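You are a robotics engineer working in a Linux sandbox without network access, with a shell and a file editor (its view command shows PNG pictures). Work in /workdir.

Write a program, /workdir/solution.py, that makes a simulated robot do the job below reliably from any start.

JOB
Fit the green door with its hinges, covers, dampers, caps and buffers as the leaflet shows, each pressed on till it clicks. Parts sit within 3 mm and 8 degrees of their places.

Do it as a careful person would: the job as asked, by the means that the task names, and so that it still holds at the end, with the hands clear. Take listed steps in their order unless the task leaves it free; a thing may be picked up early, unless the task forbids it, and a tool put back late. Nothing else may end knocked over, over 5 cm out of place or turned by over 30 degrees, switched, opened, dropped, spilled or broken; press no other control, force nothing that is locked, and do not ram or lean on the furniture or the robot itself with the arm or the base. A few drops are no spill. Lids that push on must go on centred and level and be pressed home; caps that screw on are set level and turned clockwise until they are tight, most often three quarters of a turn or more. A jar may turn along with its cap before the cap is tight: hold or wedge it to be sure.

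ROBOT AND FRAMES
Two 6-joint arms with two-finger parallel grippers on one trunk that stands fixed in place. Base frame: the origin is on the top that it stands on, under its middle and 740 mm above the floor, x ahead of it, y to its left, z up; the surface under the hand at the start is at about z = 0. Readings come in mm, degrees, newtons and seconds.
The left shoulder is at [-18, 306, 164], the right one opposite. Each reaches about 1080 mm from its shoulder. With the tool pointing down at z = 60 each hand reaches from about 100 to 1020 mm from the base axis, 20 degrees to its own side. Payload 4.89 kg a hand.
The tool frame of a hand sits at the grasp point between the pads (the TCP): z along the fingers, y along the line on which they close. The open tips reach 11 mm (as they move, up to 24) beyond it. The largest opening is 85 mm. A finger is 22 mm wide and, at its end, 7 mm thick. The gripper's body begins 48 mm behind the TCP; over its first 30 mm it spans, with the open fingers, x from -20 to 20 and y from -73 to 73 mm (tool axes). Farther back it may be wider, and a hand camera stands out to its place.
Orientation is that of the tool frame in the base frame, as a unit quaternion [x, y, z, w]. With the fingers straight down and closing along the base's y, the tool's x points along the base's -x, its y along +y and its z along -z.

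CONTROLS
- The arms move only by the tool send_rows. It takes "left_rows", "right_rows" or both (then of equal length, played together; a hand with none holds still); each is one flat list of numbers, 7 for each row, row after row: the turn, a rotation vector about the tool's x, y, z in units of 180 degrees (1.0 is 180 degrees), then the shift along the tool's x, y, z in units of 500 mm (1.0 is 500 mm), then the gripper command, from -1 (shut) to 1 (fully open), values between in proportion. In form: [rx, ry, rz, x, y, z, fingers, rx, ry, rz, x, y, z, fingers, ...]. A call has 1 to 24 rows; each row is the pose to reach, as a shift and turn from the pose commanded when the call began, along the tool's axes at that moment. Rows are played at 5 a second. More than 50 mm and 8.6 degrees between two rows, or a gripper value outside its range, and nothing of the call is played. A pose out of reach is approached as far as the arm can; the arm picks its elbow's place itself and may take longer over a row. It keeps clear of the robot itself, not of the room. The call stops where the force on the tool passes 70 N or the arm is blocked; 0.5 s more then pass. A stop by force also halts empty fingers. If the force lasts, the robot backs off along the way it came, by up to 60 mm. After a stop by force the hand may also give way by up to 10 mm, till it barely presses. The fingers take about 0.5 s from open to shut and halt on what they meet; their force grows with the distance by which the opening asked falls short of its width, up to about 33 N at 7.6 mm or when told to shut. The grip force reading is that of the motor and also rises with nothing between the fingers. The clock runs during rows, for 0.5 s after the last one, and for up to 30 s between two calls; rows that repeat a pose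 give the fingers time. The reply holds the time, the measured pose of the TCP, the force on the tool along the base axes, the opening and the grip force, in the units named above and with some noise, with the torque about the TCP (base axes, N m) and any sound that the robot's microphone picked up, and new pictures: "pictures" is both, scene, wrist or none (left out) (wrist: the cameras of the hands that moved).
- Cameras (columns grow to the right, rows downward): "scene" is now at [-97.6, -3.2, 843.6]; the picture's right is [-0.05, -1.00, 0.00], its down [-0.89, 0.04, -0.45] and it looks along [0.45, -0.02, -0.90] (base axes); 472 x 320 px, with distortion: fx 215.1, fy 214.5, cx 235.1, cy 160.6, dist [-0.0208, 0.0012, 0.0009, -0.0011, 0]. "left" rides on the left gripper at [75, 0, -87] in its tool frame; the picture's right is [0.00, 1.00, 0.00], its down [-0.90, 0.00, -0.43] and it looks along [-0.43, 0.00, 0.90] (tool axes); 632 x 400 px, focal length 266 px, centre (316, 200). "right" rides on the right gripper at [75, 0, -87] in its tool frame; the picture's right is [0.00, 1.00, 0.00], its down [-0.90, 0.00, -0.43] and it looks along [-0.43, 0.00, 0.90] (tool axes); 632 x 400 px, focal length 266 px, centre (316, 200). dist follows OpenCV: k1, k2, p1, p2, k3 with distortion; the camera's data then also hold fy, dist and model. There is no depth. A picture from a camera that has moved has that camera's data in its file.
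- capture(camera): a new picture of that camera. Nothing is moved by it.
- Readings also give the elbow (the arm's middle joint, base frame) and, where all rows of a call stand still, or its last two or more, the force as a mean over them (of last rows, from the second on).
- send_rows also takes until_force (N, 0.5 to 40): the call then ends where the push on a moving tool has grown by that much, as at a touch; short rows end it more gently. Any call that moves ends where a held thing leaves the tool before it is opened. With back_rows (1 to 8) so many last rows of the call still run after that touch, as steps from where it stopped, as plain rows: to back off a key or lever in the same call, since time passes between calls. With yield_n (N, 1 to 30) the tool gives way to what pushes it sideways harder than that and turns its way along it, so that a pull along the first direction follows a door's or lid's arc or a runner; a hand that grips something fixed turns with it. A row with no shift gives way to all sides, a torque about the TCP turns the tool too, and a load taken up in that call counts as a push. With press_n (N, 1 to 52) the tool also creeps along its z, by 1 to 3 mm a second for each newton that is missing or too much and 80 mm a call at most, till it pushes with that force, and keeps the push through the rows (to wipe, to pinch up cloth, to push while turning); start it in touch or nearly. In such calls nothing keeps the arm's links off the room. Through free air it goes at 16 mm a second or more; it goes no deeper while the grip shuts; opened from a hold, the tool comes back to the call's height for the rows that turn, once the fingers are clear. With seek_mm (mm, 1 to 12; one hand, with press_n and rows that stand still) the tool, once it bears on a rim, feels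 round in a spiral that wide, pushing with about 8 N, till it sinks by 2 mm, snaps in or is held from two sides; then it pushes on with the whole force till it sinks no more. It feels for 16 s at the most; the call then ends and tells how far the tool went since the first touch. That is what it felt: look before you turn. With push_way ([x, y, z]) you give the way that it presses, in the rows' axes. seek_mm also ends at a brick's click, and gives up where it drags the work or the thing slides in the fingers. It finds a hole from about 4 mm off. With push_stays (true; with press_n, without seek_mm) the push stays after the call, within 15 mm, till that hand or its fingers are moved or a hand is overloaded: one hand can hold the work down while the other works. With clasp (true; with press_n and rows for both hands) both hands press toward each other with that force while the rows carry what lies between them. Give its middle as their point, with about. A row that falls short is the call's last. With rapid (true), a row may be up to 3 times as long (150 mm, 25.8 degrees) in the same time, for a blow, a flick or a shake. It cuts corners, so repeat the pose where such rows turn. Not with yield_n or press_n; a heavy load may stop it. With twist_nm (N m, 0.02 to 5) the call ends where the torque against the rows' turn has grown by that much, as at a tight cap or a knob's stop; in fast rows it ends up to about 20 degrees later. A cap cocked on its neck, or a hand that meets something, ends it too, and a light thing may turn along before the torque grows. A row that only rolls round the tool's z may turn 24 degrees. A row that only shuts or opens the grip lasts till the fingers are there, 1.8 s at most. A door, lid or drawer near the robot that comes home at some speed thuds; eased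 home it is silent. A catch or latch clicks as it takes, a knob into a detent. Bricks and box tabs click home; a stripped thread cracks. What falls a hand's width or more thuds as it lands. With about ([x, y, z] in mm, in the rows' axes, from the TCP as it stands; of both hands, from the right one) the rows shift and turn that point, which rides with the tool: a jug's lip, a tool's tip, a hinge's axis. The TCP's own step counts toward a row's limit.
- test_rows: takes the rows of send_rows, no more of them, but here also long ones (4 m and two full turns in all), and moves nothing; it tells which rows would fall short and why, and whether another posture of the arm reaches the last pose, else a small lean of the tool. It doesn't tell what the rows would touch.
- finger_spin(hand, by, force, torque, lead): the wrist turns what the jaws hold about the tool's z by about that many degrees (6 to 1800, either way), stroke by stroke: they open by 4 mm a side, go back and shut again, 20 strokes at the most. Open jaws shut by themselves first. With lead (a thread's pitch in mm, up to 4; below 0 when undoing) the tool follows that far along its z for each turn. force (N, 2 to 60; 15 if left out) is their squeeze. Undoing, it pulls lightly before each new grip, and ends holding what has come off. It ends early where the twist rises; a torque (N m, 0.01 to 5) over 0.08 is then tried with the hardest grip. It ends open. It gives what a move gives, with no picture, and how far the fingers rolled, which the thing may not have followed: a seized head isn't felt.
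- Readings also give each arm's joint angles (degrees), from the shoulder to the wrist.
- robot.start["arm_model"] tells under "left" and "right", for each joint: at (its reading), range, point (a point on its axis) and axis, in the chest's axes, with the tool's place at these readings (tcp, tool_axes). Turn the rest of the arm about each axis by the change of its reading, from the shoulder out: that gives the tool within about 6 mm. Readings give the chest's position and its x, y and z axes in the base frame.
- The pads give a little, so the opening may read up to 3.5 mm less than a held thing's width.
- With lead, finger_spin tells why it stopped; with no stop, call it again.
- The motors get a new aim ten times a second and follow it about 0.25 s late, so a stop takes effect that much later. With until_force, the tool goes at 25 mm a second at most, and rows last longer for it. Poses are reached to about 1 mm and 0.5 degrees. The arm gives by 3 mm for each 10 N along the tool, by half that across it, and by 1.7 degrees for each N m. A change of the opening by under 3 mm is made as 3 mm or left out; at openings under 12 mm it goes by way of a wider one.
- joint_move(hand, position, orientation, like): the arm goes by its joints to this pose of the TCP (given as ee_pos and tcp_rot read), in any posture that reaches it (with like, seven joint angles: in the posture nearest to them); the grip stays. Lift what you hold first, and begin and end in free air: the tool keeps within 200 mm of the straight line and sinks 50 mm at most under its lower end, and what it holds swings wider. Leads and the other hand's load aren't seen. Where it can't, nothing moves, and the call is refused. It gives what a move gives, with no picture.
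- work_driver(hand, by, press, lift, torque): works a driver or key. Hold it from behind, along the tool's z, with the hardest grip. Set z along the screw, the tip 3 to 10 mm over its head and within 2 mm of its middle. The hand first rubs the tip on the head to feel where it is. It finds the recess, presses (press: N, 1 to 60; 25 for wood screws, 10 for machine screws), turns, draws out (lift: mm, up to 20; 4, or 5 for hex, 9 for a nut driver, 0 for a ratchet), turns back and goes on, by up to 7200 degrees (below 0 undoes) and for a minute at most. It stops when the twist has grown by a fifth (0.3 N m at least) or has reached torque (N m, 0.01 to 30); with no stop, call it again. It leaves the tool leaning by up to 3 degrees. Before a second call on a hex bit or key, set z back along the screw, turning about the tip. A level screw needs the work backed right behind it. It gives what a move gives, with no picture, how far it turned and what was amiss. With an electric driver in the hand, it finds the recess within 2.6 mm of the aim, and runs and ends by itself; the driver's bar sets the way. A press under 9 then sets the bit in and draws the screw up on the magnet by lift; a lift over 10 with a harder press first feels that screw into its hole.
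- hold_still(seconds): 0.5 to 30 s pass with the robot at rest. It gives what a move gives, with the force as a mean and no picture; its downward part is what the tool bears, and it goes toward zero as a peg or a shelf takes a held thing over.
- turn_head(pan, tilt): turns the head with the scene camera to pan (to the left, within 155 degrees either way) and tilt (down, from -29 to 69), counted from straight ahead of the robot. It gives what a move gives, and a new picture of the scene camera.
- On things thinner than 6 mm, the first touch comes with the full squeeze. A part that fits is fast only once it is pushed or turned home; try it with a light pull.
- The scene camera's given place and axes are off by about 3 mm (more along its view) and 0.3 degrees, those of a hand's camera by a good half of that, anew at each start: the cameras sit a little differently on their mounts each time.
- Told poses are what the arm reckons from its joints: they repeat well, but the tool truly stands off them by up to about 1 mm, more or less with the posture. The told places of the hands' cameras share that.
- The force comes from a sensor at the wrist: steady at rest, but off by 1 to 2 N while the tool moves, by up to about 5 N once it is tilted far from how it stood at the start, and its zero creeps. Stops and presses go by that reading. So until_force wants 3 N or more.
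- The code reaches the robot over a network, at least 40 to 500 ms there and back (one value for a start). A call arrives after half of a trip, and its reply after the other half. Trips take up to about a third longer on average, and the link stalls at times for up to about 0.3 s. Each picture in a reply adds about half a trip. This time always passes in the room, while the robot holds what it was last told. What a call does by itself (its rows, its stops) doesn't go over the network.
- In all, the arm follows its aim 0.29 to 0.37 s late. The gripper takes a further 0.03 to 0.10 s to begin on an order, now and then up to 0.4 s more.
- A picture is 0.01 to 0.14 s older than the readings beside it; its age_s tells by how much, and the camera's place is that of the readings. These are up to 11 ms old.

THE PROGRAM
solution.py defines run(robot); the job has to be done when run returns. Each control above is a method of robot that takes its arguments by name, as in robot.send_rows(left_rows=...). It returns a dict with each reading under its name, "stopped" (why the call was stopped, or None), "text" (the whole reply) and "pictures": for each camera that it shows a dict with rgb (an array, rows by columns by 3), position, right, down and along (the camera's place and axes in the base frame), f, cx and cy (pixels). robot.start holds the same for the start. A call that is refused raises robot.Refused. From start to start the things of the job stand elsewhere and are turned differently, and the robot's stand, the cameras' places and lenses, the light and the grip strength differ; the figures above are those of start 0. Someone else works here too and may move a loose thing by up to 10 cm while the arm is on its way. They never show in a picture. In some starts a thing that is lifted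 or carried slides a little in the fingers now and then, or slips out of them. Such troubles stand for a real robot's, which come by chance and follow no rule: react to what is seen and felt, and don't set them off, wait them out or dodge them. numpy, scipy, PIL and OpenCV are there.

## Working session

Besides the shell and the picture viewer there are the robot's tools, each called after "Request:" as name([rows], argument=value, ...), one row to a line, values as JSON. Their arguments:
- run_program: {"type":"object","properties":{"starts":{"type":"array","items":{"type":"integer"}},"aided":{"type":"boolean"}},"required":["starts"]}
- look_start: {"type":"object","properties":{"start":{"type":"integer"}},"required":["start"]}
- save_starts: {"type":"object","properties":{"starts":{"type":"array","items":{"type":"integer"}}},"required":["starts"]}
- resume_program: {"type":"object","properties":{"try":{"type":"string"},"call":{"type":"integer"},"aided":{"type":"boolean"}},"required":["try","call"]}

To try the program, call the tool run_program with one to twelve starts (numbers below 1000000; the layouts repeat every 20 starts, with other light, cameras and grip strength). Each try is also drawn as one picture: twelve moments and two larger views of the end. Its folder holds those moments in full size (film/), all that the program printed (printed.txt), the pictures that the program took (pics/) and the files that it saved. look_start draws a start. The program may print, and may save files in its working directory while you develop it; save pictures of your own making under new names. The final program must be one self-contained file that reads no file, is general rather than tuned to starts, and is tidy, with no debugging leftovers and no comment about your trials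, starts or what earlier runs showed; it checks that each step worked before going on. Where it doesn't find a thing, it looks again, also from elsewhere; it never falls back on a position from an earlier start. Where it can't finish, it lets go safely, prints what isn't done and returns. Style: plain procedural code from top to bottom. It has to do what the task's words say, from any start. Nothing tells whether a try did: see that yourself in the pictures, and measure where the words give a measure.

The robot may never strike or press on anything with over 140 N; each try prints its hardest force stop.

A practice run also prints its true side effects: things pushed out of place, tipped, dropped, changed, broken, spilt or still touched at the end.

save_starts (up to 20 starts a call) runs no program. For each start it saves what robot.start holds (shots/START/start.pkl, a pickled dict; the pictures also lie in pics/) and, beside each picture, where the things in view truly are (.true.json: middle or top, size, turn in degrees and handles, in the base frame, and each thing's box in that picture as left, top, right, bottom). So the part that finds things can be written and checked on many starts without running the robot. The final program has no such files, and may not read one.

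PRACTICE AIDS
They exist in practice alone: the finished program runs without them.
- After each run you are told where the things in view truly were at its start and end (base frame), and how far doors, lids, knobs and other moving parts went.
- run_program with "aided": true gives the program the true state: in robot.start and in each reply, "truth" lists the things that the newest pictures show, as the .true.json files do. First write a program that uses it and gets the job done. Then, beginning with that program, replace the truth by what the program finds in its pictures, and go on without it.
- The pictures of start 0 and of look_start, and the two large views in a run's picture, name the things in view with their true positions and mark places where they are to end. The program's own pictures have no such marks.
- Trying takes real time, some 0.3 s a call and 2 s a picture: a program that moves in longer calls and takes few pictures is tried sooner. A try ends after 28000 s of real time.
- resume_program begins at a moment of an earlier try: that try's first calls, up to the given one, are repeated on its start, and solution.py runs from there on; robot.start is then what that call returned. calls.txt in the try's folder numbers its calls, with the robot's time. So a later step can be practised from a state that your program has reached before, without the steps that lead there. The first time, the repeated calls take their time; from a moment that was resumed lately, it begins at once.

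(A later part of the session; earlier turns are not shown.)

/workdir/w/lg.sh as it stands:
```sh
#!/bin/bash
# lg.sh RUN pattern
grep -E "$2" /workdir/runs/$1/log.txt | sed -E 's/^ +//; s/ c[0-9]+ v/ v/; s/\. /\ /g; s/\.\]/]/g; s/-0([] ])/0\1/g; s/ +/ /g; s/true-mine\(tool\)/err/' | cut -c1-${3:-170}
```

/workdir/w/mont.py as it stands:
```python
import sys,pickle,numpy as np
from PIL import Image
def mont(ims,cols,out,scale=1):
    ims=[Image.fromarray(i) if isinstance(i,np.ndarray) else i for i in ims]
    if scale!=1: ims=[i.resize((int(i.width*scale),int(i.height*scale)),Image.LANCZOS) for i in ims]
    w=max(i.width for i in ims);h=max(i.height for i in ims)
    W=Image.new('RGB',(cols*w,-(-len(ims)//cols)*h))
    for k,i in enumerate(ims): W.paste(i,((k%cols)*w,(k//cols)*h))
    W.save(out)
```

Request:
run_program(starts=[105,116,117,104,110,119,125,103,108,111,113,100], aided=true)

```text
start 105: the program ran to its end; ended at 1031 s after 627 calls; force stops 0; side effects: none; picture: runs/025_start105/film.png
truly, at the start (base frame, mm): green cupboard door middle [293.0, 101.0, 25.0], turned 97.0 degrees; cup hinge middle [453.0, 348.0, 32.0], turned -90.0 degrees; cup hinge middle [453.0, -168.0, 32.0], turned -90.0 degrees; cup cover middle [280.0, 472.0, 13.0], turned 159.0 degrees; cup cover middle [501.0, -310.0, 11.0], turned 148.0 degrees; hinge damper middle [495.0, 418.0, 20.0], turned -99.0 degrees; hinge damper middle [364.0, -218.0, 20.0], turned 66.0 degrees; arm cap middle [359.0, 447.0, 15.0], turned -175.0 degrees; arm cap middle [344.0, -285.0, 15.0], turned -132.0 degrees; leaflet middle [625.0, 90.0, 133.0], turned -90.0 degrees; hinge parts board middle [365.0, 90.0, 13.0], turned -90.0 degrees; pad plate middle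 [395.0, -625.0, 5.0], turned -90.0 degrees; spares block middle [225.0, -575.0, 8.0], turned -90.0 degrees; leaflet middle [559.0, -750.0, 133.0], turned -90.0 degrees
truly, at the end (base frame, mm): green cupboard door middle [293.0, 103.0, 25.0], turned 97.0 degrees; cup hinge middle [174.0, 204.0, 34.0], turned 97.0 degrees; cup hinge middle [203.0, -24.0, 39.0], turned 97.0 degrees; cup cover middle [215.0, 209.0, 34.0], turned 96.0 degrees; cup cover middle [243.0, -19.0, 39.0], turned 97.0 degrees; hinge damper middle [178.0, 205.0, 51.0], turned 97.0 degrees; hinge damper middle [206.0, -23.0, 56.0], turned 97.0 degrees; arm cap middle [141.0, 200.0, 45.0], turned 97.0 degrees; arm cap middle [169.0, -28.0, 50.0], turned 97.0 degrees; door buffer middle [346.0, 269.0, 34.0], turned -46.0 degrees; door buffer middle [385.0, -45.0, 41.0], turned -31.0 degrees; hinge parts board middle [366.0, 90.0, 13.0], turned -90.0 degrees; leaflet middle [625.0, 90.0, 133.0], turned -90.0 degrees; cracked rubber mount middle [293.0, -555.0, 28.0], turned -90.0 degrees
Setback: the hinge has slipped from the fingers.
Setback: the hinge has slipped from the fingers.
Setback: the cap or the door has shifted.
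Setback: the buffer has slipped from the fingers.
All parts are fitted.
dev: sim 1030.5 real 2390 cpu 120 views 128

start 116: the program ran to its end; ended at 1207 s after 645 calls; force stops 0; side effects: none; picture: runs/025_start116/film.png
truly, at the start (base frame, mm): green cupboard door middle [326.0, 183.0, 22.0], turned 6.0 degrees; cup hinge middle [531.0, 478.0, 17.0], turned -21.0 degrees; cup hinge middle [255.0, -253.0, 22.0], turned -73.0 degrees; cup cover middle [240.0, 454.0, 12.0], turned -19.0 degrees; cup cover middle [295.0, -158.0, 13.0], turned 172.0 degrees; hinge damper middle [224.0, 334.0, 20.0], turned 10.0 degrees; hinge damper middle [494.0, -199.0, 20.0], turned -58.0 degrees; arm cap middle [365.0, 501.0, 10.0], turned 151.0 degrees; arm cap middle [212.0, -97.0, 10.0], turned -23.0 degrees; door buffer middle [505.0, 3.0, 16.0], turned 28.0 degrees; leaflet middle [625.0, 90.0, 133.0], turned -90.0 degrees; hinge parts board middle [365.0, 90.0, 13.0], turned -90.0 degrees
truly, at the end (base frame, mm): green cupboard door middle [329.0, 185.0, 22.0], turned 6.0 degrees; cup hinge middle [203.0, 276.0, 43.0], turned 6.0 degrees; cup hinge middle [432.0, 302.0, 43.0], turned 6.0 degrees; cup cover middle [437.0, 261.0, 39.0], turned 7.0 degrees; cup cover middle [208.0, 236.0, 39.0], turned -174.0 degrees; hinge damper middle [433.0, 297.0, 60.0], turned 6.0 degrees; hinge damper middle [204.0, 272.0, 60.0], turned 6.0 degrees; arm cap middle [428.0, 335.0, 57.0], turned -174.0 degrees; arm cap middle [200.0, 309.0, 57.0], turned -174.0 degrees; door buffer middle [180.0, 95.0, 29.0], turned 41.0 degrees; door buffer middle [494.0, 130.0, 29.0], turned 173.0 degrees; hinge parts board middle [368.0, 93.0, 13.0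], turned -90.0 degrees; leaflet middle [625.0, 90.0, 133.0], turned -90.0 degrees
Setback: a damper is not where it was thought to be.
All parts are fitted.
dev: sim 1207.1 real 2786 cpu 148 views 127

start 117: the program ran to its end; ended at 1102 s after 580 calls; force stops 0; side effects: none; picture: runs/025_start117/film.png
truly, at the start (base frame, mm): green cupboard door middle [303.0, 60.0, 22.0], turned 173.0 degrees; cup hinge middle [192.0, 261.0, 16.0], turned 146.0 degrees; cup hinge middle [268.0, -202.0, 22.0], turned -116.0 degrees; cup cover middle [228.0, 229.0, 13.0], turned -122.0 degrees; cup cover middle [225.0, -280.0, 12.0], turned 18.0 degrees; hinge damper middle [346.0, 266.0, 20.0], turned -117.0 degrees; hinge damper middle [297.0, -317.0, 20.0], turned -68.0 degrees; arm cap middle [521.0, 255.0, 10.0], turned -165.0 degrees; arm cap middle [501.0, -343.0, 15.0], turned -11.0 degrees; door buffer middle [298.0, -362.0, 16.0], turned -178.0 degrees; leaflet middle [625.0, -10.0, 133.0], turned -90.0 degrees; hinge parts board middle [365.0, -10.0, 13.0], turned -90.0 degrees; cracked rubber mount middle [293.0, -655.0, 28.0], turned -90.0 degrees; cracked rubber mount middle [248.0, -655.0, 28.0], turned -90.0 degrees; new rubber mount middle [293.0, -695.0, 28.0], turned -90.0 degrees; new rubber mount middle [248.0, -695.0, 28.0], turned -90.0 degrees
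truly, at the end (base frame, mm): green cupboard door middle [307.0, 60.0, 22.0], turned 173.0 degrees; cup hinge middle [409.0, -58.0, 34.0], turned 173.0 degrees; cup hinge middle [181.0, -32.0, 34.0], turned 174.0 degrees; cup cover middle [185.0, 9.0, 34.0], turned -7.0 degrees; cup cover middle [414.0, -18.0, 34.0], turned -7.0 degrees; hinge damper middle [181.0, -29.0, 51.0], turned 173.0 degrees; hinge damper middle [409.0, -55.0, 51.0], turned 173.0 degrees; arm cap middle [177.0, -66.0, 45.0], turned 174.0 degrees; arm cap middle [405.0, -92.0, 45.0], turned -6.0 degrees; door buffer middle [159.0, 150.0, 35.0], turned 17.0 degrees; door buffer middle [473.0, 113.0, 35.0], turned -72.0 degrees; leaflet middle [625.0, -10.0, 133.0], turned -90.0 degrees; hinge parts board middle [368.0, -10.0, 13.0], turned -90.0 degrees
Setback: the left arm can't get out of the way.
Setback: the left arm can't get out of the way.
Setback: the left arm can't get out of the way.
All parts are fitted.
dev: sim 1101.5 real 2547 cpu 138 views 116

start 104: the program ran to its end; ended at 1037 s after 610 calls; force stops 0; side effects: none; picture: runs/025_start104/film.png
truly, at the start (base frame, mm): green cupboard door middle [309.0, 162.0, 22.0], turned -168.0 degrees; cup hinge middle [387.0, 482.0, 22.0], turned 153.0 degrees; cup hinge middle [479.0, -274.0, 26.0], turned 129.0 degrees; cup cover middle [511.0, 358.0, 12.0], turned -48.0 degrees; cup cover middle [246.0, -258.0, 13.0], turned 50.0 degrees; hinge damper middle [301.0, -154.0, 20.0], turned 144.0 degrees; arm cap middle [314.0, 382.0, 15.0], turned -22.0 degrees; arm cap middle [232.0, -139.0, 15.0], turned 103.0 degrees; door buffer middle [524.0, 446.0, 7.0], turned 17.0 degrees; leaflet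 middle [559.0, -750.0, 133.0], turned -90.0 degrees; pad plate middle [395.0, -625.0, 5.0], turned -90.0 degrees; spares block middle [225.0, -575.0, 8.0], turned -90.0 degrees; cracked rubber mount middle [203.0, -555.0, 28.0], turned -90.0 degrees; new rubber mount middle [203.0, -595.0, 28.0], turned -90.0 degrees
truly, at the end (base frame, mm): green cupboard door middle [311.0, 165.0, 22.0], turned -168.0 degrees; cup hinge middle [445.0, 85.0, 34.0], turned -168.0 degrees; cup hinge middle [220.0, 38.0, 34.0], turned -168.0 degrees; cup cover middle [437.0, 125.0, 34.0], turned -169.0 degrees; cup cover middle [212.0, 79.0, 34.0], turned -168.0 degrees; hinge damper middle [444.0, 88.0, 51.0], turned -168.0 degrees; hinge damper middle [219.0, 42.0, 51.0], turned -168.0 degrees; arm cap middle [227.0, 5.0, 45.0], turned 11.0 degrees; arm cap middle [452.0, 51.0, 45.0], turned -169.0 degrees; door buffer middle [142.0, 204.0, 35.0], turned 84.0 degrees; door buffer middle [451.0, 268.0, 35.0], turned -135.0 degrees; hinge parts board middle [367.0, 93.0, 13.0], turned -90.0 degrees; leaflet middle [625.0, 90.0, 133.0], turned -90.0 degrees
Setback: the cover has slipped from the fingers.
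Setback: the fingers did not shut rightly on the cover.
Setback: the fingers were stopped on the way to the buffer.
All parts are fitted.
dev: sim 1037.3 real 2421 cpu 133 views 119

start 110: the program ran to its end; ended at 1305 s after 665 calls; force stops 0; side effects: none; picture: runs/025_start110/film.png
truly, at the start (base frame, mm): green cupboard door middle [248.0, -1.0, 22.0], turned 175.0 degrees; cup hinge middle [257.0, 307.0, 24.0], turned 12.0 degrees; cup hinge middle [403.0, -268.0, 32.0], turned -90.0 degrees; cup cover middle [246.0, 376.0, 13.0], turned 139.0 degrees; hinge damper middle [384.0, 408.0, 12.0], turned -106.0 degrees; hinge damper middle [284.0, -296.0, 20.0], turned -138.0 degrees; arm cap middle [456.0, 357.0, 15.0], turned -112.0 degrees; arm cap middle [280.0, -358.0, 15.0], turned -105.0 degrees; door buffer middle [422.0, -348.0, 16.0], turned 136.0 degrees; pad plate middle [345.0, -725.0, 5.0], turned -90.0 degrees; spares block middle [175.0, -675.0, 8.0], turned -90.0 degrees
truly, at the end (base frame, mm): green cupboard door middle [250.0, -4.0, 22.0], turned 176.0 degrees; cup hinge middle [357.0, -118.0, 34.0], turned 176.0 degrees; cup hinge middle [127.0, -101.0, 34.0], turned 176.0 degrees; cup cover middle [130.0, -60.0, 34.0], turned 176.0 degrees; cup cover middle [360.0, -77.0, 34.0], turned 176.0 degrees; hinge damper middle [127.0, -97.0, 52.0], turned 175.0 degrees; hinge damper middle [357.0, -114.0, 52.0], turned 176.0 degrees; arm cap middle [124.0, -135.0, 46.0], turned 176.0 degrees; arm cap middle [354.0, -152.0, 46.0], turned -5.0 degrees; door buffer middle [97.0, 80.0, 34.0], turned 70.0 degrees; leaflet middle [575.0, -10.0, 133.0], turned -90.0 degrees; hinge parts board middle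 [316.0, -10.0, 13.0], turned -90.0 degrees
Setback: the hinge is not seen to lie on its seat.
Setback: the damper has slipped from the fingers.
Setback: the buffer has slipped from the fingers.
Setback: a buffer is not where it was thought to be.
All parts are fitted.
dev: sim 1304.5 real 2937 cpu 168 views 135

start 119: the program ran to its end; ended at 1118 s after 600 calls; force stops 0; side effects: none; picture: runs/025_start119/film.png
truly, at the start (base frame, mm): green cupboard door middle [332.0, 80.0, 25.0], turned 87.0 degrees; cup hinge middle [501.0, 432.0, 15.0], turned 60.0 degrees; cup hinge middle [516.0, -201.0, 17.0], turned -59.0 degrees; cup cover middle [237.0, 361.0, 13.0], turned -125.0 degrees; cup cover middle [323.0, -183.0, 13.0], turned 152.0 degrees; hinge damper middle [253.0, -256.0, 20.0], turned 102.0 degrees; arm cap middle [317.0, 392.0, 15.0], turned 27.0 degrees; arm cap middle [332.0, -274.0, 15.0], turned 158.0 degrees; door buffer middle [340.0, -234.0, 16.0], turned 103.0 degrees; leaflet middle [625.0, 90.0, 133.0], turned -90.0 degrees; hinge parts board middle [347.0, 105.0, 13.0], turned -91.0 degrees; leaflet middle [559.0, -750.0, 133.0], turned -90.0 degrees; pad plate middle [395.0, -625.0, 5.0], turned -90.0 degrees
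truly, at the end (base frame, mm): green cupboard door middle [337.0, 76.0, 25.0], turned 86.0 degrees; cup hinge middle [240.0, 198.0, 41.0], turned 86.0 degrees; cup hinge middle [224.0, -32.0, 41.0], turned 87.0 degrees; cup cover middle [281.0, 195.0, 39.0], turned -94.0 degrees; cup cover middle [265.0, -34.0, 39.0], turned -93.0 degrees; hinge damper middle [244.0, 198.0, 58.0], turned 86.0 degrees; hinge damper middle [228.0, -32.0, 58.0], turned 87.0 degrees; arm cap middle [190.0, -30.0, 53.0], turned 87.0 degrees; arm cap middle [206.0, 201.0, 53.0], turned 86.0 degrees; door buffer middle [399.0, -86.0, 34.0], turned -11.0 degrees; hinge parts board middle [348.0, 105.0, 13.0], turned -91.0 degrees; leaflet middle [625.0, 90.0, 133.0], turned -90.0 degrees; cracked rubber mount middle [293.0, -555.0, 28.0], turned -90.0 degrees
Setback: the hinge has slipped from the fingers.
Setback: the buffer has slipped from the fingers.
All parts are fitted.
dev: sim 1117.8 real 2600 cpu 149 views 127

start 125: the program ran to its end; ended at 1062 s after 581 calls; force stops 0; side effects: none; picture: runs/025_start125/film.png
truly, at the start (base frame, mm): green cupboard door middle [293.0, 101.0, 25.0], turned 97.0 degrees; cup hinge middle [453.0, 348.0, 32.0], turned -90.0 degrees; cup hinge middle [453.0, -168.0, 32.0], turned -90.0 degrees; cup cover middle [501.0, -310.0, 11.0], turned 148.0 degrees; hinge damper middle [495.0, 418.0, 20.0], turned -99.0 degrees; hinge damper middle [364.0, -218.0, 20.0], turned 66.0 degrees; arm cap middle [359.0, 447.0, 15.0], turned -175.0 degrees; arm cap middle [344.0, -285.0, 15.0], turned -132.0 degrees; door buffer middle [471.0, 491.0, 16.0], turned -9.0 degrees; pad plate middle [395.0, -625.0, 5.0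], turned -90.0 degrees; leaflet middle [559.0, -750.0, 133.0], turned -90.0 degrees
truly, at the end (base frame, mm): green cupboard door middle [293.0, 103.0, 25.0], turned 97.0 degrees; cup hinge middle [202.0, -23.0, 39.0], turned 97.0 degrees; cup hinge middle [175.0, 205.0, 34.0], turned 97.0 degrees; cup cover middle [216.0, 210.0, 34.0], turned 96.0 degrees; cup cover middle [243.0, -19.0, 39.0], turned 97.0 degrees; hinge damper middle [178.0, 206.0, 51.0], turned 97.0 degrees; hinge damper middle [205.0, -23.0, 56.0], turned 97.0 degrees; arm cap middle [141.0, 201.0, 45.0], turned 97.0 degrees; arm cap middle [168.0, -27.0, 50.0], turned -83.0 degrees; door buffer middle [384.0, -45.0, 41.0], turned 167.0 degrees; leaflet middle [625.0, 90.0, 133.0], turned -90.0 degrees; hinge parts board middle [367.0, 91.0, 13.0], turned -90.0 degrees; cracked rubber mount middle [293.0, -555.0, 28.0], turned -90.0 degrees
Setback: the hinge has not clicked.
Setback: the cap or the door has shifted.
Setback: the buffer is not seen to lie on its seat.
All parts are fitted.
dev: sim 1062.1 real 2506 cpu 86 views 112

start 103: the program ran to its end; ended at 989 s after 557 calls; force stops 0; side effects: none; picture: runs/025_start103/film.png
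truly, at the start (base frame, mm): green cupboard door middle [330.0, 90.0, 25.0], turned -90.0 degrees; cup hinge middle [530.0, 430.0, 19.0], turned -87.0 degrees; cup hinge middle [350.0, -301.0, 15.0], turned 18.0 degrees; cup cover middle [212.0, -149.0, 11.0], turned 55.0 degrees; hinge damper middle [317.0, 354.0, 20.0], turned 89.0 degrees; hinge damper middle [301.0, -179.0, 20.0], turned -134.0 degrees; arm cap middle [341.0, 443.0, 15.0], turned 113.0 degrees; arm cap middle [261.0, -249.0, 15.0], turned -7.0 degrees; door buffer middle [418.0, -170.0, 19.0], turned 136.0 degrees; leaflet middle [625.0, 90.0, 133.0], turned -90.0 degrees; leaflet middle [559.0, -750.0, 133.0], turned -90.0 degrees; hinge parts board middle [365.0, 90.0, 13.0], turned -90.0 degrees; pad plate middle [395.0, -625.0, 5.0], turned -90.0 degrees; spares block middle [225.0, -575.0, 8.0], turned -90.0 degrees; cracked rubber mount middle [203.0, -555.0, 28.0], turned -90.0 degrees; new rubber mount middle [203.0, -595.0, 28.0], turned -90.0 degrees
truly, at the end (base frame, mm): green cupboard door middle [333.0, 91.0, 25.0], turned -90.0 degrees; cup hinge middle [437.0, 206.0, 41.0], turned -90.0 degrees; cup hinge middle [438.0, -24.0, 41.0], turned -90.0 degrees; cup cover middle [397.0, -24.0, 39.0], turned 90.0 degrees; cup cover middle [396.0, 206.0, 39.0], turned 90.0 degrees; hinge damper middle [433.0, 206.0, 58.0], turned -89.0 degrees; hinge damper middle [434.0, -24.0, 58.0], turned -90.0 degrees; arm cap middle [471.0, -24.0, 53.0], turned -90.0 degrees; arm cap middle [471.0, 206.0, 53.0], turned 90.0 degrees; door buffer middle [259.0, 249.0, 34.0], turned -31.0 degrees; pad plate middle [395.0, -625.0, 5.0], turned -90.0 degrees; hinge parts board middle [366.0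, 90.0, 13.0], turned -90.0 degrees; leaflet middle [559.0, -750.0, 133.0], turned -90.0 degrees; spares block middle [225.0, -575.0, 8.0], turned -90.0 degrees
Setback: the buffer has slipped from the fingers.
All parts are fitted.
dev: sim 988.9 real 2259 cpu 100 views 117

start 108: the program ran to its end; ended at 1850 s after 1070 calls; force stops 0; side effects: none; picture: runs/025_start108/film.png
truly, at the start (base frame, mm): green cupboard door middle [280.0, 90.0, 25.0], turned -90.0 degrees; cup hinge middle [296.0, 338.0, 22.0], turned -156.0 degrees; cup hinge middle [416.0, -283.0, 26.0], turned 86.0 degrees; cup cover middle [295.0, -166.0, 13.0], turned 105.0 degrees; hinge damper middle [146.0, -253.0, 20.0], turned 105.0 degrees; arm cap middle [238.0, -263.0, 15.0], turned -148.0 degrees; leaflet middle [509.0, -750.0, 133.0], turned -90.0 degrees; pad plate middle [345.0, -625.0, 5.0], turned -90.0 degrees
truly, at the end (base frame, mm): green cupboard door middle [276.0, 94.0, 25.0], turned -92.0 degrees; cup hinge middle [384.0, 206.0, 41.0], turned -92.0 degrees; cup hinge middle [377.0, -24.0, 41.0], turned -92.0 degrees; cup cover middle [267.0, 459.0, 12.0], turned 87.0 degrees; cup cover middle [336.0, -23.0, 39.0], turned -92.0 degrees; hinge damper middle [296.0, 469.0, 20.0], turned 156.0 degrees; hinge damper middle [146.0, -253.0, 20.0], turned 105.0 degrees; arm cap middle [173.0, 390.0, 15.0], turned -51.0 degrees; arm cap middle [238.0, -263.0, 15.0], turned -148.0 degrees; leaflet middle [575.0, 90.0, 133.0], turned -90.0 degrees; hinge parts board middle [315.0, 90.0, 13.0], turned -90.0 degrees
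Setback: a cover is not where it was thought to be.
Setback: a cover is not where it was thought to be.
Setback: a cover is not where it was thought to be.
Setback: a cover is not where it was thought to be.
Setback: a cover is not where it was thought to be.
Setback: a cover is not where it was thought to be.
Setback: a cover is not where it was thought to be.
Setback: a cover is not where it was thought to be.
Setback: a cover is not where it was thought to be.
Setback: a cover is not where it was thought to be.
Setback: a cover can't be found.
Setback: a cover is not where it was thought to be.
Setback: a cover is not where it was thought to be.
Setback: a cover is not where it was thought to be.
Setback: a cover is not where it was thought to be.
Setback: a cover is not where it was thought to be.
Setback: a cover can't be found.
Setback: a cover is not where it was thought to be.
Setback: a cover can't be found.
Setback: a cover is not where it was thought to be.
Setback: a cover is not where it was thought to be.
Setback: a cover is not where it was thought to be.
Setback: a cover is not where it was thought to be.
Setback: a cover is not where it was thought to be.
Setback: a cover is not where it was thought to be.
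Not fitted: cover, damper, damper, cap, cap, buffer, buffer.
dev: sim 1849.5 real 3436 cpu 297 views 460

start 111: the program ran to its end; ended at 1172 s after 618 calls; force stops 0; side effects: none; picture: runs/025_start111/film.png
truly, at the start (base frame, mm): green cupboard door middle [257.0, 41.0, 22.0], turned -166.0 degrees; cup hinge middle [407.0, 291.0, 26.0], turned 110.0 degrees; cup hinge middle [400.0, -256.0, 32.0], turned -90.0 degrees; cup cover middle [163.0, 322.0, 11.0], turned -119.0 degrees; cup cover middle [192.0, -236.0, 13.0], turned -15.0 degrees; hinge damper middle [470.0, 391.0, 14.0], turned -167.0 degrees; arm cap middle [256.0, 382.0, 15.0], turned 159.0 degrees; arm cap middle [317.0, -366.0, 15.0], turned -147.0 degrees; door buffer middle [235.0, 264.0, 15.0], turned -100.0 degrees; leaflet middle [575.0, -10.0, 133.0], turned -90.0 degrees; hinge parts board middle [313.0, 2.0, 13.0], turned -90.0 degrees; leaflet middle [509.0, -850.0, 133.0], turned -90.0 degrees; pad plate middle [345.0, -725.0, 5.0], turned -90.0 degrees; cracked rubber mount middle [243.0, -655.0, 28.0], turned -90.0 degrees; new rubber mount middle [243.0, -695.0, 28.0], turned -90.0 degrees; cracked rubber mount middle [198.0, -655.0, 28.0], turned -90.0 degrees
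truly, at the end (base frame, mm): green cupboard door middle [259.0, 42.0, 22.0], turned -166.0 degrees; cup hinge middle [396.0, -33.0, 34.0], turned -166.0 degrees; cup hinge middle [173.0, -87.0, 34.0], turned -166.0 degrees; cup cover middle [386.0, 7.0, 34.0], turned 13.0 degrees; cup cover middle [163.0, -48.0, 34.0], turned 13.0 degrees; hinge damper middle [395.0, -30.0, 51.0], turned -166.0 degrees; hinge damper middle [172.0, -84.0, 51.0], turned -166.0 degrees; arm cap middle [404.0, -66.0, 45.0], turned 14.0 degrees; arm cap middle [181.0, -120.0, 45.0], turned 14.0 degrees; door buffer middle [89.0, 75.0, 35.0], turned -86.0 degrees; hinge parts board middle [315.0, 4.0, 13.0], turned -90.0 degrees; leaflet middle [575.0, -10.0, 133.0], turned -90.0 degrees
Setback: the buffer or the door has shifted.
All parts are fitted.
dev: sim 1172.2 real 2562 cpu 133 views 121

start 113: the program ran to its end; ended at 852 s after 509 calls; force stops 0; side effects: none; picture: runs/025_start113/film.png
truly, at the start (base frame, mm): green cupboard door middle [297.0, 36.0, 25.0], turned 123.0 degrees; cup hinge middle [252.0, 402.0, 24.0], turned -116.0 degrees; cup hinge middle [240.0, -303.0, 22.0], turned 148.0 degrees; cup cover middle [264.0, 349.0, 13.0], turned 71.0 degrees; cup cover middle [267.0, -342.0, 12.0], turned -88.0 degrees; hinge damper middle [311.0, 275.0, 20.0], turned 29.0 degrees; hinge damper middle [533.0, -297.0, 13.0], turned 108.0 degrees; arm cap middle [514.0, 386.0, 15.0], turned 85.0 degrees; arm cap middle [353.0, -358.0, 15.0], turned 151.0 degrees; door buffer middle [325.0, -313.0, 16.0], turned 145.0 degrees; pad plate middle [395.0, -675.0, 5.0], turned -90.0 degrees; leaflet middle [559.0, -800.0, 133.0],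 turned -90.0 degrees; hinge parts board middle [365.0, 40.0, 13.0], turned -90.0 degrees; spares block middle [225.0, -625.0, 8.0], turned -90.0 degrees; leaflet middle [625.0, 40.0, 133.0], turned -90.0 degrees; cracked rubber mount middle [158.0, -605.0, 28.0], turned -90.0 degrees
truly, at the end (base frame, mm): green cupboard door middle [298.0, 36.0, 25.0], turned 122.0 degrees; cup hinge middle [148.0, 77.0, 41.0], turned 122.0 degrees; cup hinge middle [271.0, -117.0, 41.0], turned 122.0 degrees; cup cover middle [183.0, 99.0, 39.0], turned -57.0 degrees; cup cover middle [306.0, -95.0, 39.0], turned -58.0 degrees; hinge damper middle [151.0, 79.0, 58.0], turned 122.0 degrees; hinge damper middle [274.0, -115.0, 58.0], turned 123.0 degrees; arm cap middle [120.0, 59.0, 53.0], turned -58.0 degrees; arm cap middle [243.0, -135.0, 53.0], turned 123.0 degrees; door buffer middle [444.0, -58.0, 34.0], turned -33.0 degrees; hinge parts board middle [366.0, 40.0, 13.0], turned -90.0 degrees; cracked rubber mount middle [293.0, -605.0, 28.0], turned -90.0 degrees; cracked rubber mount middle [248.0, -605.0, 28.0], turned -90.0 degrees; new rubber mount middle [293.0, -645.0, 28.0], turned -90.0 degrees; cracked rubber mount middle [203.0, -605.0, 28.0], turned -90.0 degrees; new rubber mount middle [248.0, -645.0, 28.0], turned -90.0 degrees
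Setback: a damper is not where it was thought to be.
Setback: a damper is not where it was thought to be.
All parts are fitted.
dev: sim 852.1 real 2126 cpu 109 views 110

start 100: the program ran to its end; ended at 1095 s after 596 calls; force stops 0; side effects: none; picture: runs/025_start100/film.png
truly, at the start (base frame, mm): green cupboard door middle [329.0, -35.0, 25.0], turned 91.0 degrees; cup hinge middle [187.0, 265.0, 17.0], turned 67.0 degrees; cup hinge middle [489.0, -292.0, 26.0], turned 91.0 degrees; cup cover middle [273.0, 358.0, 13.0], turned -137.0 degrees; cup cover middle [315.0, -402.0, 12.0], turned 145.0 degrees; hinge damper middle [375.0, 283.0, 20.0], turned -178.0 degrees; hinge damper middle [188.0, -291.0, 12.0], turned -28.0 degrees; arm cap middle [475.0, 324.0, 15.0], turned -91.0 degrees; arm cap middle [228.0, -370.0, 15.0], turned 169.0 degrees; door buffer middle [478.0, -394.0, 16.0], turned 90.0 degrees; new rubber mount middle [293.0, -695.0, 28.0], turned -90.0 degrees; new rubber mount middle [248.0, -695.0, 28.0], turned -90.0 degrees; new rubber mount middle [203.0, -695.0, 28.0], turned -90.0 degrees; cracked rubber mount middle [293.0, -655.0, 28.0], turned -90.0 degrees; cracked rubber mount middle [248.0, -655.0, 28.0], turned -90.0 degrees; cracked rubber mount middle [203.0, -655.0, 28.0], turned -90.0 degrees
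truly, at the end (base frame, mm): green cupboard door middle [330.0, -35.0, 25.0], turned 91.0 degrees; cup hinge middle [223.0, 79.0, 41.0], turned 91.0 degrees; cup hinge middle [226.0, -151.0, 41.0], turned 91.0 degrees; cup cover middle [264.0, 80.0, 39.0], turned 91.0 degrees; cup cover middle [267.0, -150.0, 39.0], turned 90.0 degrees; hinge damper middle [227.0, 79.0, 58.0], turned 91.0 degrees; hinge damper middle [230.0, -151.0, 58.0], turned 90.0 degrees; arm cap middle [190.0, 79.0, 53.0], turned -89.0 degrees; arm cap middle [192.0, -151.0, 53.0], turned 91.0 degrees; door buffer middle [401.0, 124.0, 34.0], turned 16.0 degrees; leaflet middle [625.0, -10.0, 133.0], turned -90.0 degrees; hinge parts board middle [366.0, -10.0, 13.0], turned -90.0 degrees; cracked rubber mount middle [293.0, -655.0, 28.0], turned -90.0 degrees
Setback: the cover has slipped from the fingers.
Setback: the cap has slipped from the fingers.
All parts are fitted.
dev: sim 1095.0 real 2443 cpu 128 views 125
```

```bash
cd /workdir && w/lg.sh 025_start108 "take_stock|identify|search_part|Setback|calibrate|==" 230 | head -70; cat w/dev.py
```

```text
[63 v19] calibrate 0.76 door [280.1 90.3 34.1][-90.2 0 0.1] rise -0.6
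[63 v19] take_stock hin[296 338 21] hin[ 415 -283 25] cov[ 295 -166 13] cov[225 478 13] dam[282 468 21] dam[ 145 -253 20] cap[ 237 -263 16] cap[173 391 15] buf[ 169 -183 16] buf[163 209 22] gains [1 1 0.98] [0.98 1 1 ]
== hinge c40 t63 setbacks 0
[87 v21] identify hinge l [282.8 367.4 24][-66.7 16.6 0.3] moved 1.8 m0.75
== hinge c84 t164 setbacks 0
[171 v29] identify hinge r [448 -284.1 20.6][176.1 3.4 -0.7] moved 2.2 m0.67
== cover c127 t233 setbacks 0
[239 v37] identify cover r [294.6 -165.6 13][15.1 0 0] moved 2.2 m0.60
== cover c163 t293 setbacks 0
[300 v44] identify cover l [224.3 477.2 11.5][4.1 0.4 -2.8] moved 3.1 m0.52
== cover c176 t326 setbacks 1
Setback: a cover is not where it was thought to be.
== cover c180 t331 setbacks 2
[353 v50] search_part [217.3 473 11.9][17.9 0 -2.3]
[361 v52] identify cover l [217.6 473.4 11.7][17.7 0.8 -2.6] moved 0.8 m0.68
== cover c203 t396 setbacks 3
[402 v54] identify cover l [216.1 472 8.3][17.2 17.9 -4] moved 33.6 m0.62
== cover c216 t442 setbacks 4
Setback: a cover is not where it was thought to be.
== cover c221 t451 setbacks 5
[463 v60] search_part [267.1 458.6 11.3][-2.8 -4.3 -0.8]
Setback: a cover is not where it was thought to be.
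== cover c233 t475 setbacks 6
[486 v66] search_part [267.1 458.7 11.4][-2.6 -3.9 -0.6]
Setback: a cover is not where it was thought to be.
== cover c245 t500 setbacks 7
[531 v80] search_part [468.3 114.8 13.8][68 88.3 67.4]
Setback: a cover is not where it was thought to be.
== cover c275 t550 setbacks 8
[580 v94] search_part [466.5 266.2 18.2][-24.1 51 -23.3]
Setback: a cover is not where it was thought to be.
== cover c305 t598 setbacks 9
[650 v113] search_part [467.8 18.8 10.8][0.4 48.1 0.4]
Setback: a cover is not where it was thought to be.
== cover c344 t663 setbacks 10
[716 v133] search_part [469 86.2 8.6][-0.9 56.3 -0.7]
Setback: a cover is not where it was thought to be.
== cover c387 t737 setbacks 11
[794 v153] search_part [469.4 196.2 16][-171.9 80.7 -171.7]
Setback: a cover is not where it was thought to be.
== cover c430 t811 setbacks 12
[868 v173] search_part [467.7 288.5 20.2][-55.7 86.8 -55.5]
Setback: a cover is not where it was thought to be.
== cover c472 t885 setbacks 13
Setback: a cover can't be found.
== cover c508 t935 setbacks 17
[1001 v210] search_part [468.3 -95.8 20.2][-164.8 86.5 15.5]
Setback: a cover is not where it was thought to be.
== cover c550 t1016 setbacks 18
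[1072 v230] search_part [468 273.9 11][-0.7 50.2 -0.6]
Setback: a cover is not where it was thought to be.
== cover c592 t1085 setbacks 19
[1138 v249] search_part [469.5 123.5 14.8][39.9 80.5 35.3]
Setback: a cover is not where it was thought to be.
== cover c633 t1153 setbacks 20
[1208 v268] search_part [468.5 210.1 6.6][-86.5 82.6 -86.9]
Setback: a cover is not where it was thought to be.
== cover c674 t1223 setbacks 21
[1272 v288] search_part [468.3 -66.7 12][-171.1 79.6 -170.6]
Setback: a cover is not where it was thought to be.
== cover c715 t1286 setbacks 22
Setback: a cover can't be found.
== cover c750 t1332 setbacks 26
[1392 v325] search_part [468.6 -82.1 9.1][-0.3 54.6 -0.2]
Setback: a cover is not where it was thought to be.
== cover c792 t1406 setbacks 27
Setback: a cover can't be found.
== cover c827 t1456 setbacks 31
[1519 v362] search_part [470 63.6 29.3][168.1 70.3 167.3]
Setback: a cover is not where it was thought to be.
import sys,pickle,json,time,glob,os
sys.path.insert(0,'/workdir/w')
SRC=sorted(glob.glob('/workdir/src/[a-z]_*.py'))
for f in SRC: exec(compile(open(f).read(),f,'exec'))
from mont import mont
np.set_printoptions(precision=2,suppress=True,linewidth=170)
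def truth(s):
    out={}
    for f in glob.glob(f'/workdir/shots/{s%20}/pics/*.true.json'):
        for o in json.load(open(f))['things']: out[(o['name'],tuple(o['centre']))]=o
    return list(out.values())
def load_start(s):
    return begin(SimpleNamespace(start=pickle.load(open(f'/workdir/shots/{s}/start.pkl','rb'))))
def load_run(name):
    d=pickle.load(open(f'/workdir/runs/{name}/dev.pkl','rb'))
    s=int(name.split('start')[1])
    if not hasattr(W,'camera'): load_start(s%20)
    for k,v in d['state'].items(): setattr(W,k,v)
    views=[]
    for i,x in enumerate(d['views']):
        v=SimpleNamespace(**x); v.rgb=cv2.imdecode(x['png'],1); v.image=cv2.GaussianBlur(v.rgb.astype(np.float32),(0,0),0.6); v.number=i; views.append(v)
    return views,d['log']
def draw(kind,T,view,size=260,r=None,boxes=NO_BOXES,gamma=0.7,dots=True):
    m=MODELS[kind]; e=edges_seen(m,T,view,boxes)
    uv=project(view,put(T,m.points))[0]
    c=(uv.min(0)+uv.max(0))/2; r=r or (uv.max(0)-uv.min(0)).max()/2+10; sc=size/(2*r)
    A=np.array([[sc,0,size/2-c[0]*sc],[0,sc,size/2-c[1]*sc]])
    im=cv2.warpAffine(view.rgb,A,(size,size),flags=cv2.INTER_CUBIC)
    im=(255*(im/255.)**gamma).astype(np.uint8)
    if dots and len(e[0]):
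        for p in project(view,put(T,e[1]))[0]@A[:,:2].T+A[:,2]: cv2.circle(im,(int(round(p[0])),int(round(p[1]))),1,(255,0,255),-1)
    return im
def at_view(v):
    _at(v)
    for p in W.parts: p.bumps=getattr(p,"bumps",0); p.moves=getattr(p,"moves",0); p.clicked_at=getattr(p,"clicked_at",None)
def _at(v):
    vars(W).update(pickle.loads(v.state)); W.daring=getattr(W,"daring",0)
def draw2(kind,T,view,size=310,boxes=NO_BOXES,gamma=0.6):
    m=MODELS[kind]; e=edges_seen(m,T,view,boxes)
    uv=project(view,put(T,m.points))[0]
    c=(uv.min(0)+uv.max(0))/2; r=(uv.max(0)-uv.min(0)).max()/2+10; sc=size/(2*r)
    A=np.array([[sc,0,size/2-c[0]*sc],[0,sc,size/2-c[1]*sc]])
    im=(255*(cv2.warpAffine(view.rgb,A,(size,size),flags=cv2.INTER_CUBIC)/255.)**gamma).astype(np.uint8)
    if len(e[0]):
        off,clear,_,_=edge_offsets(m,T,view,e,1.5); g=clear*np.exp(-0.5*(off/0.7)**2)
        for p,x in zip(project(view,put(T,e[1]))[0]@A[:,:2].T+A[:,2],g): cv2.circle(im,(int(round(p[0])),int(round(p[1]))),1,(0,0,255) if x>0.6 else (255,255,0) if x>0.3 else (255,0,0),-1)
    return im
def sheet(ims,cols=5):
    ims=ims+[np.zeros_like(ims[0])]*(-len(ims)%cols)
    cv2.imwrite('/tmp/o.png',np.vstack([np.hstack(ims[i:i+cols]) for i in range(0,len(ims),cols)])[...,::-1])
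def inhand(v,check=True):
    at_view(v); p=W.load[v.camera]
    if check: check_hand(v.camera,v)
    return draw2(p.kind,v.tool@p.in_hand,SimpleNamespace(**{**vars(v),'boxes':v.bare}))
def inspected(views,n,kind):
    at_view(views[n]); v=views[n]
    p=min((p for p in W.parts if p.kind==kind and p.pose is not None and p.seat is None),key=lambda p:norm(project(v,p.pose[:3,3])[0]-v.centre))
    globals()['look_round']=lambda *a: views[n-1:n+1]
    inspect(p); return [draw2(kind,p.pose,x,boxes=blinds(p)) for x in views[n-1:n+1]]
```

```bash
cd /workdir && cat src/d_tparts.py
```

```text
# ---------------------------------------------------------------- finding the parts

KINDS = ("hinge", "cover", "damper", "cap", "buffer")
TILTS = [turn(X, 0), turn(X, 20), turn(X, -20), turn(Y, 20), turn(Y, -20)]

# For each kind: the point that stands out in a picture, how far the true one may be from it,
# the headings to try, and the ways in which it may lie, the usual ones first.
SEARCH = {
    "hinge": ((45, 0, 20), (33, 9, 9), range(0, 360, 9),
              [turn(Y, a) @ turn(X, b) for a in (0, 16, 30) for b in (-36, -18, 0, 18, 36)],
              [turn(Y, a) @ turn(X, b) for a in (0, 18) for b in (-100, -65, 65, 100, 160, 180, 200)]),
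    "cover": ((0, 0, 3), (6, 24, 6), range(0, 180, 10), TILTS, [turn(X, 180), turn(Y, 90), turn(Y, 45)]),
    "damper": ((0, 0, 3), (6, 6, 9), range(0, 360, 15),
               TILTS + [turn(X, 90), turn(X, -90), turn(Y, 90)], [turn(X, 180)]),
    "cap": ((0, 0, 3), (9, 9, 9), range(0, 360, 15), TILTS, [turn(X, 180), turn(X, 90), turn(Y, 90)]),
    "buffer": ((0, 0, 3), (6, 6, 6), range(0, 360, 20), [turn(Y, 93), turn(Y, 60)], [turn(X, 180), turn(X, 0)]),
}


def neutral(image):
    red, yellow = tints(image)
    return above(0.13, np.abs(red - 0.02), 0.06) * above(0.3, np.abs(yellow), 0.1)


def colour_map(kind, image, scale):
    """How much each pixel looks like a part of that kind, in a picture of `scale` pixels to the mm."""
    def around(operation, channel, size):
        size = 2 * round(size * scale / 2) + 1
        return cv2.morphologyEx(channel, operation, np.ones((size, size), np.uint8))

    red, yellow = tints(image)
    if kind == "damper":
        return above(-red, 0.15, 0.1) * above(-yellow, 0.12, 0.1)
    if kind == "buffer":
        return above(red, 0.4, 0.12)
    if kind == "cover":
        ratio = (image[..., 0] + 5) / (around(cv2.MORPH_CLOSE, image[..., 0], 40) + 5)
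        return neutral(image) * above(0.7, ratio, 0.25)
    if kind == "cap":
        size = 2 * round(28 * scale) + 1
        lines = (np.ones((1, size)), np.ones((size, 1)), np.eye(size * 3 // 4 | 1), np.eye(size * 3 // 4 | 1)[::-1])
        ground = np.max([cv2.morphologyEx(image[..., 2], cv2.MORPH_OPEN, k.astype(np.uint8)) for k in lines], 0)
        ratio = (image[..., 2] + 5) / (ground + 5)
        return neutral(image) * above(ratio, 1.25, 0.3)
    filled = around(cv2.MORPH_CLOSE, image, 11)
    return neutral(filled) * neutral(image) * above(0.7, (image[..., 1] + 5) / (filled[..., 1] + 5), 0.3)


def find_seeds(kind, views, frame, half_x, half_y, count):
    """The points in an area where the views agree best on the colour of that kind."""
    maps = []
    for view in views:
        scale = view.focal[0] / max(camera_pose(view)[Z, 3], 120)
        blur = {"hinge": 6, "cover": 6, "buffer": 2.5}.get(kind, 4.5) * scale
        maps.append(cv2.GaussianBlur(colour_map(kind, view.image, scale).astype(np.float32), (0, 0), blur))
    grids = np.array([ground_grid(shift(0, 0, z) @ frame, half_x, half_y, 3) for z in range(6, 62, 9)])
    votes, seen_from = [], [None] * len(views)
    for grid in grids[np.argsort(np.abs(grids[:, 0, 0, Z] - 25))]:
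        total, weights = 0, 0.1
        for k, (view, image) in enumerate(zip(views, maps)):
            if seen_from[k] is None:
                rays = unit(camera_pose(view)[:3, 3] - grid)
                seen_from[k] = from_above(view, grid, image)[1] * rays[..., Z] ** 4
            if seen_from[k].any():
                total, weights = total + seen_from[k] * sample(image, project(view, grid)[0]), weights + seen_from[k]
        votes.append(total / weights * np.ones(grid.shape[:2]))
    points = grids[np.argsort(np.abs(grids[:, 0, 0, Z] - 25))].reshape(-1, 3)
    votes = np.ravel(votes)
    points, votes = points[votes > 0.04], votes[votes > 0.04]
    votes[point_gaps(points, np.concatenate([W.board @ SURROUNDINGS[1:], HEAD_POST[:2]])).min(1) < 12] = 0
    votes[behind_boxes(points, put(W.board, (0, 0, 400)), W.board @ SURROUNDINGS[1:])] = 0
    votes[norm(np.abs(points[:, :2]) - SHOULDER[:2], axis=1) < 95] = 0
    if kind == "cover":
        votes[point_gaps(points * (1, 1, 0) + 12 * UP, W.board @ MODELS["board"].boxes[1:3]).min(1) < 12] = 0
    seeds = []
    while len(seeds) < count and votes.max(initial=0) > 0:
        seeds.append(points[votes.argmax()])
        votes[norm(points[:, :2] - seeds[-1][:2], axis=1) < (34 if kind == "cover" else 26)] = 0
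    return seeds


def best_views(views, point, count):
    """The nearest views that see a point, from sides that differ."""
    def cost(view):
        ray = camera_pose(view)[:3, 3] - point
        return norm(ray) * (1.6 - 0.6 * unit(ray)[Z]) + sum(
            max(0, 20 - angle(ray, camera_pose(other)[:3, 3] - point)) * 6 for other in chosen)

    left, chosen = [view for view in views if in_sight(view, point[None], border=12)[0]], []
    while left and len(chosen) < count:
        chosen.append(left.pop(int(np.argmin([cost(view) for view in left]))))
    return chosen


def cut_out(view, point, radius, scale):
    """The part of a view round a point, at `scale` pixels to the mm."""
    pixel, local = project(view, point)
    zoom, size = scale * local[Z] / view.focal[0], round(2 * radius * scale * 1.3)
    image = cv2.GaussianBlur(view.image, (0, 0), 0.4 / zoom) if zoom < 0.8 else view.image
    warp = np.c_[np.eye(2) * zoom, size / 2 - zoom * pixel]
    return SimpleNamespace(**{**vars(view), "focal": view.focal * zoom, "centre": warp @ (*view.centre, 1),
                              "image": cv2.warpAffine(image, warp, (size, size), borderMode=cv2.BORDER_REPLICATE)})


def edge_maps(image):
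    """For eight ways across an edge, how clear such an edge is at or next to each pixel."""
    dx, dy = (cv2.Sobel(image, cv2.CV_32F, *order, scale=1 / 8) for order in ((1, 0), (0, 1)))
    level, maps = image.mean(2) + 20, []
    for a in np.arange(8) * np.pi / 8:
        across, along = (norm(c * dx + s * dy, axis=2) for c, s in ((np.cos(a), np.sin(a)), (-np.sin(a), np.cos(a))))
        clear = np.clip((across - 0.8 * along) / level / 0.14, 0, 1).astype(np.float32)
        maps.append(cv2.GaussianBlur(cv2.dilate(clear, np.ones((3, 3))), (0, 0), 0.8))
    return np.array(maps)


def body_map(kind, patch):
    return cv2.dilate(colour_map(kind, patch.image, 0.8).astype(np.float32), np.ones((3, 3)))


def body_points(kind):
    """Points of a part that show its colour; of a hinge, its dark marks."""
    if kind == "hinge":
        return np.array([dot[:3] for dot in HINGE_DOTS] + [(29, 0, 22), (39, 0, 22)], float)
    return put(MODELS[kind].boxes[0], CUBE * 0.6)


def colour_share(kind, pose, views, boxes):
    shares = []
    for view in views:
        patch = cut_out(view, put(pose, MODELS[kind].middle), MODELS[kind].radius + 35, 0.8)
        points = put(pose, body_points(kind))
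        points = points[in_sight(view, points, boxes)]
        if len(points):
            shares += list(sample(body_map(kind, patch), project(patch, points)[0]))
    return float(np.mean(shares)) if shares else 0.0


def rough_poses(kind, seed, views, attitudes, count):
    """The poses round a seed point that match the edges and the colours best."""
    model, (anchor, spread, headings, *_) = MODELS[kind], SEARCH[kind]
    moves = np.array(list(itertools.product(*(np.arange(-s, s + 1.0, 3) for s in spread))))
    poses = [shift(*seed) @ turn(Z, a) @ attitude @ shift(*-np.array(anchor))
             for attitude in attitudes for a in headings]
    scores = np.zeros((len(poses), len(moves)))
    for view in views:
        patch = cut_out(view, seed, 1.4 * model.radius + 35, 0.8)
        maps = np.concatenate([edge_maps(patch.image), body_map(kind, patch)[None]])
        size, origin = maps.shape[1], project(patch, seed)[0]
        for k, pose in enumerate(poses):
            edges = edges_seen(model, pose, view, quick=True)
            if len(edges[0]) < 5:
                continue
            pixels, _, across, _ = edge_lines(model, pose, patch, edges)
            body = project(patch, put(pose, body_points(kind)))[0]
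            layers = np.r_[np.round(np.arctan2(across[:, 1], across[:, 0]) * 8 / np.pi) % 8, np.full(len(body), 8)]
            weights = np.where(edges[2], 1, 0.5) + 1.5 * (model.style[edges[0]] == SPOT)
            weights = np.r_[weights / weights.sum(), np.full(len(body), 0.4 / len(body))]
            index = (layers * size ** 2 + np.concatenate([pixels, body]).round() @ (1, size)).astype(int)
            steps = ((project(patch, seed + moves @ pose[:3, :3].T)[0] - origin).round() @ (1, size)).astype(int)
            scores[k] += maps.take(steps[:, None] + index, mode="clip") @ weights
    found = []
    for k in np.argsort(-scores.max(1)):
        pose = poses[k] @ shift(*moves[scores[k].argmax()])
        if all(differs(kind, pose, other) > 9 for other in found):
            found.append(pose)
        if len(found) == count:
            break
    return found


def twins(kind):
    """The turns that leave a part looking and fitting the same."""
    return [turn(Z, a) for a in range(0, 360, {"cover": 180, "cap": 180, "buffer": 15}.get(kind, 360))]


def differs(kind, A, B):
    """The farthest that a corner of a part's shape lies apart at two poses."""
    points = MODELS[kind].points
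    return min(norm(put(A @ twin, points) - put(B, points), axis=1).max() for twin in twins(kind))


def ground_boxes():
    return np.concatenate([W.board @ SURROUNDINGS[:1], W.board @ BOARD_BOXES, W.door @ MODELS["door"].boxes])


def blinds(part=None):
    """What may hide a part or bear it, apart from the robot, the table and the board."""
    return np.concatenate([ground_boxes()[2:], part_boxes(p for p in W.parts if p is not part)])


def ends_shown(pose, views, boxes):
    """How well the views show the short edges of a cover, which a mere dark strip does not have."""
    model, matches = MODELS["cover"], [0.5] * 4
    for view in views:
        edges = edges_seen(model, pose, view, boxes)
        ends = np.abs(model.along[edges[0], X]) > 0.7
        if ends.any():
            offset, clear, _, _ = edge_offsets(model, pose, view, [each[ends] for each in edges], 1.5)
            matches += list(clear * np.exp(-0.5 * (offset / 0.7) ** 2))
    return np.mean(matches)


def merit(kind, pose, score, views, part=None):
    """How far a fit is to be believed: by its edges, its colour, and by how it rests on the ground."""
    if kind == "cover":
        score *= np.interp(ends_shown(pose, views, blinds(part)), (0.2, 0.45), (0.55, 1))
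    holes = [W.board @ bore for bore in JIG_BORES] + [W.door @ hole for hole in CUPS + BUFFER_HOLES]
    gap = point_gaps(put(pose, MODELS[kind].at), np.concatenate([ground_boxes()[:2], blinds(part)])).min()
    if any(norm((inv(hole) @ pose)[:3, 3]) < 12 for hole in holes):
        gap = max(gap, 0)
    return (score * (0.35 + 0.65 * min(1, 1.3 * colour_share(kind, pose, views, blinds(part))))
            * np.interp(gap, (-12, -3, 4, 25), (0.5, 1, 1, 0.5)))


def locate(kind, seed, views, part=None):
    """The best pose for a part of that kind near a point, and its merit."""
    views, best = best_views(views, seed, 4), (None, 0.0)
    for attitudes, favour in zip(SEARCH[kind][3:], (1, 0.92)):
        for pose in rough_poses(kind, seed, views[:3], attitudes, 5) if views else ():
            pose, score = fit(MODELS[kind], pose, views, (4, 4, 3, 3, 2, 2, 1.5, 1.5), blinds(part))
            value = merit(kind, pose, score, views, part) * favour
            if value > best[1]:
                best = pose, value
    return best
```

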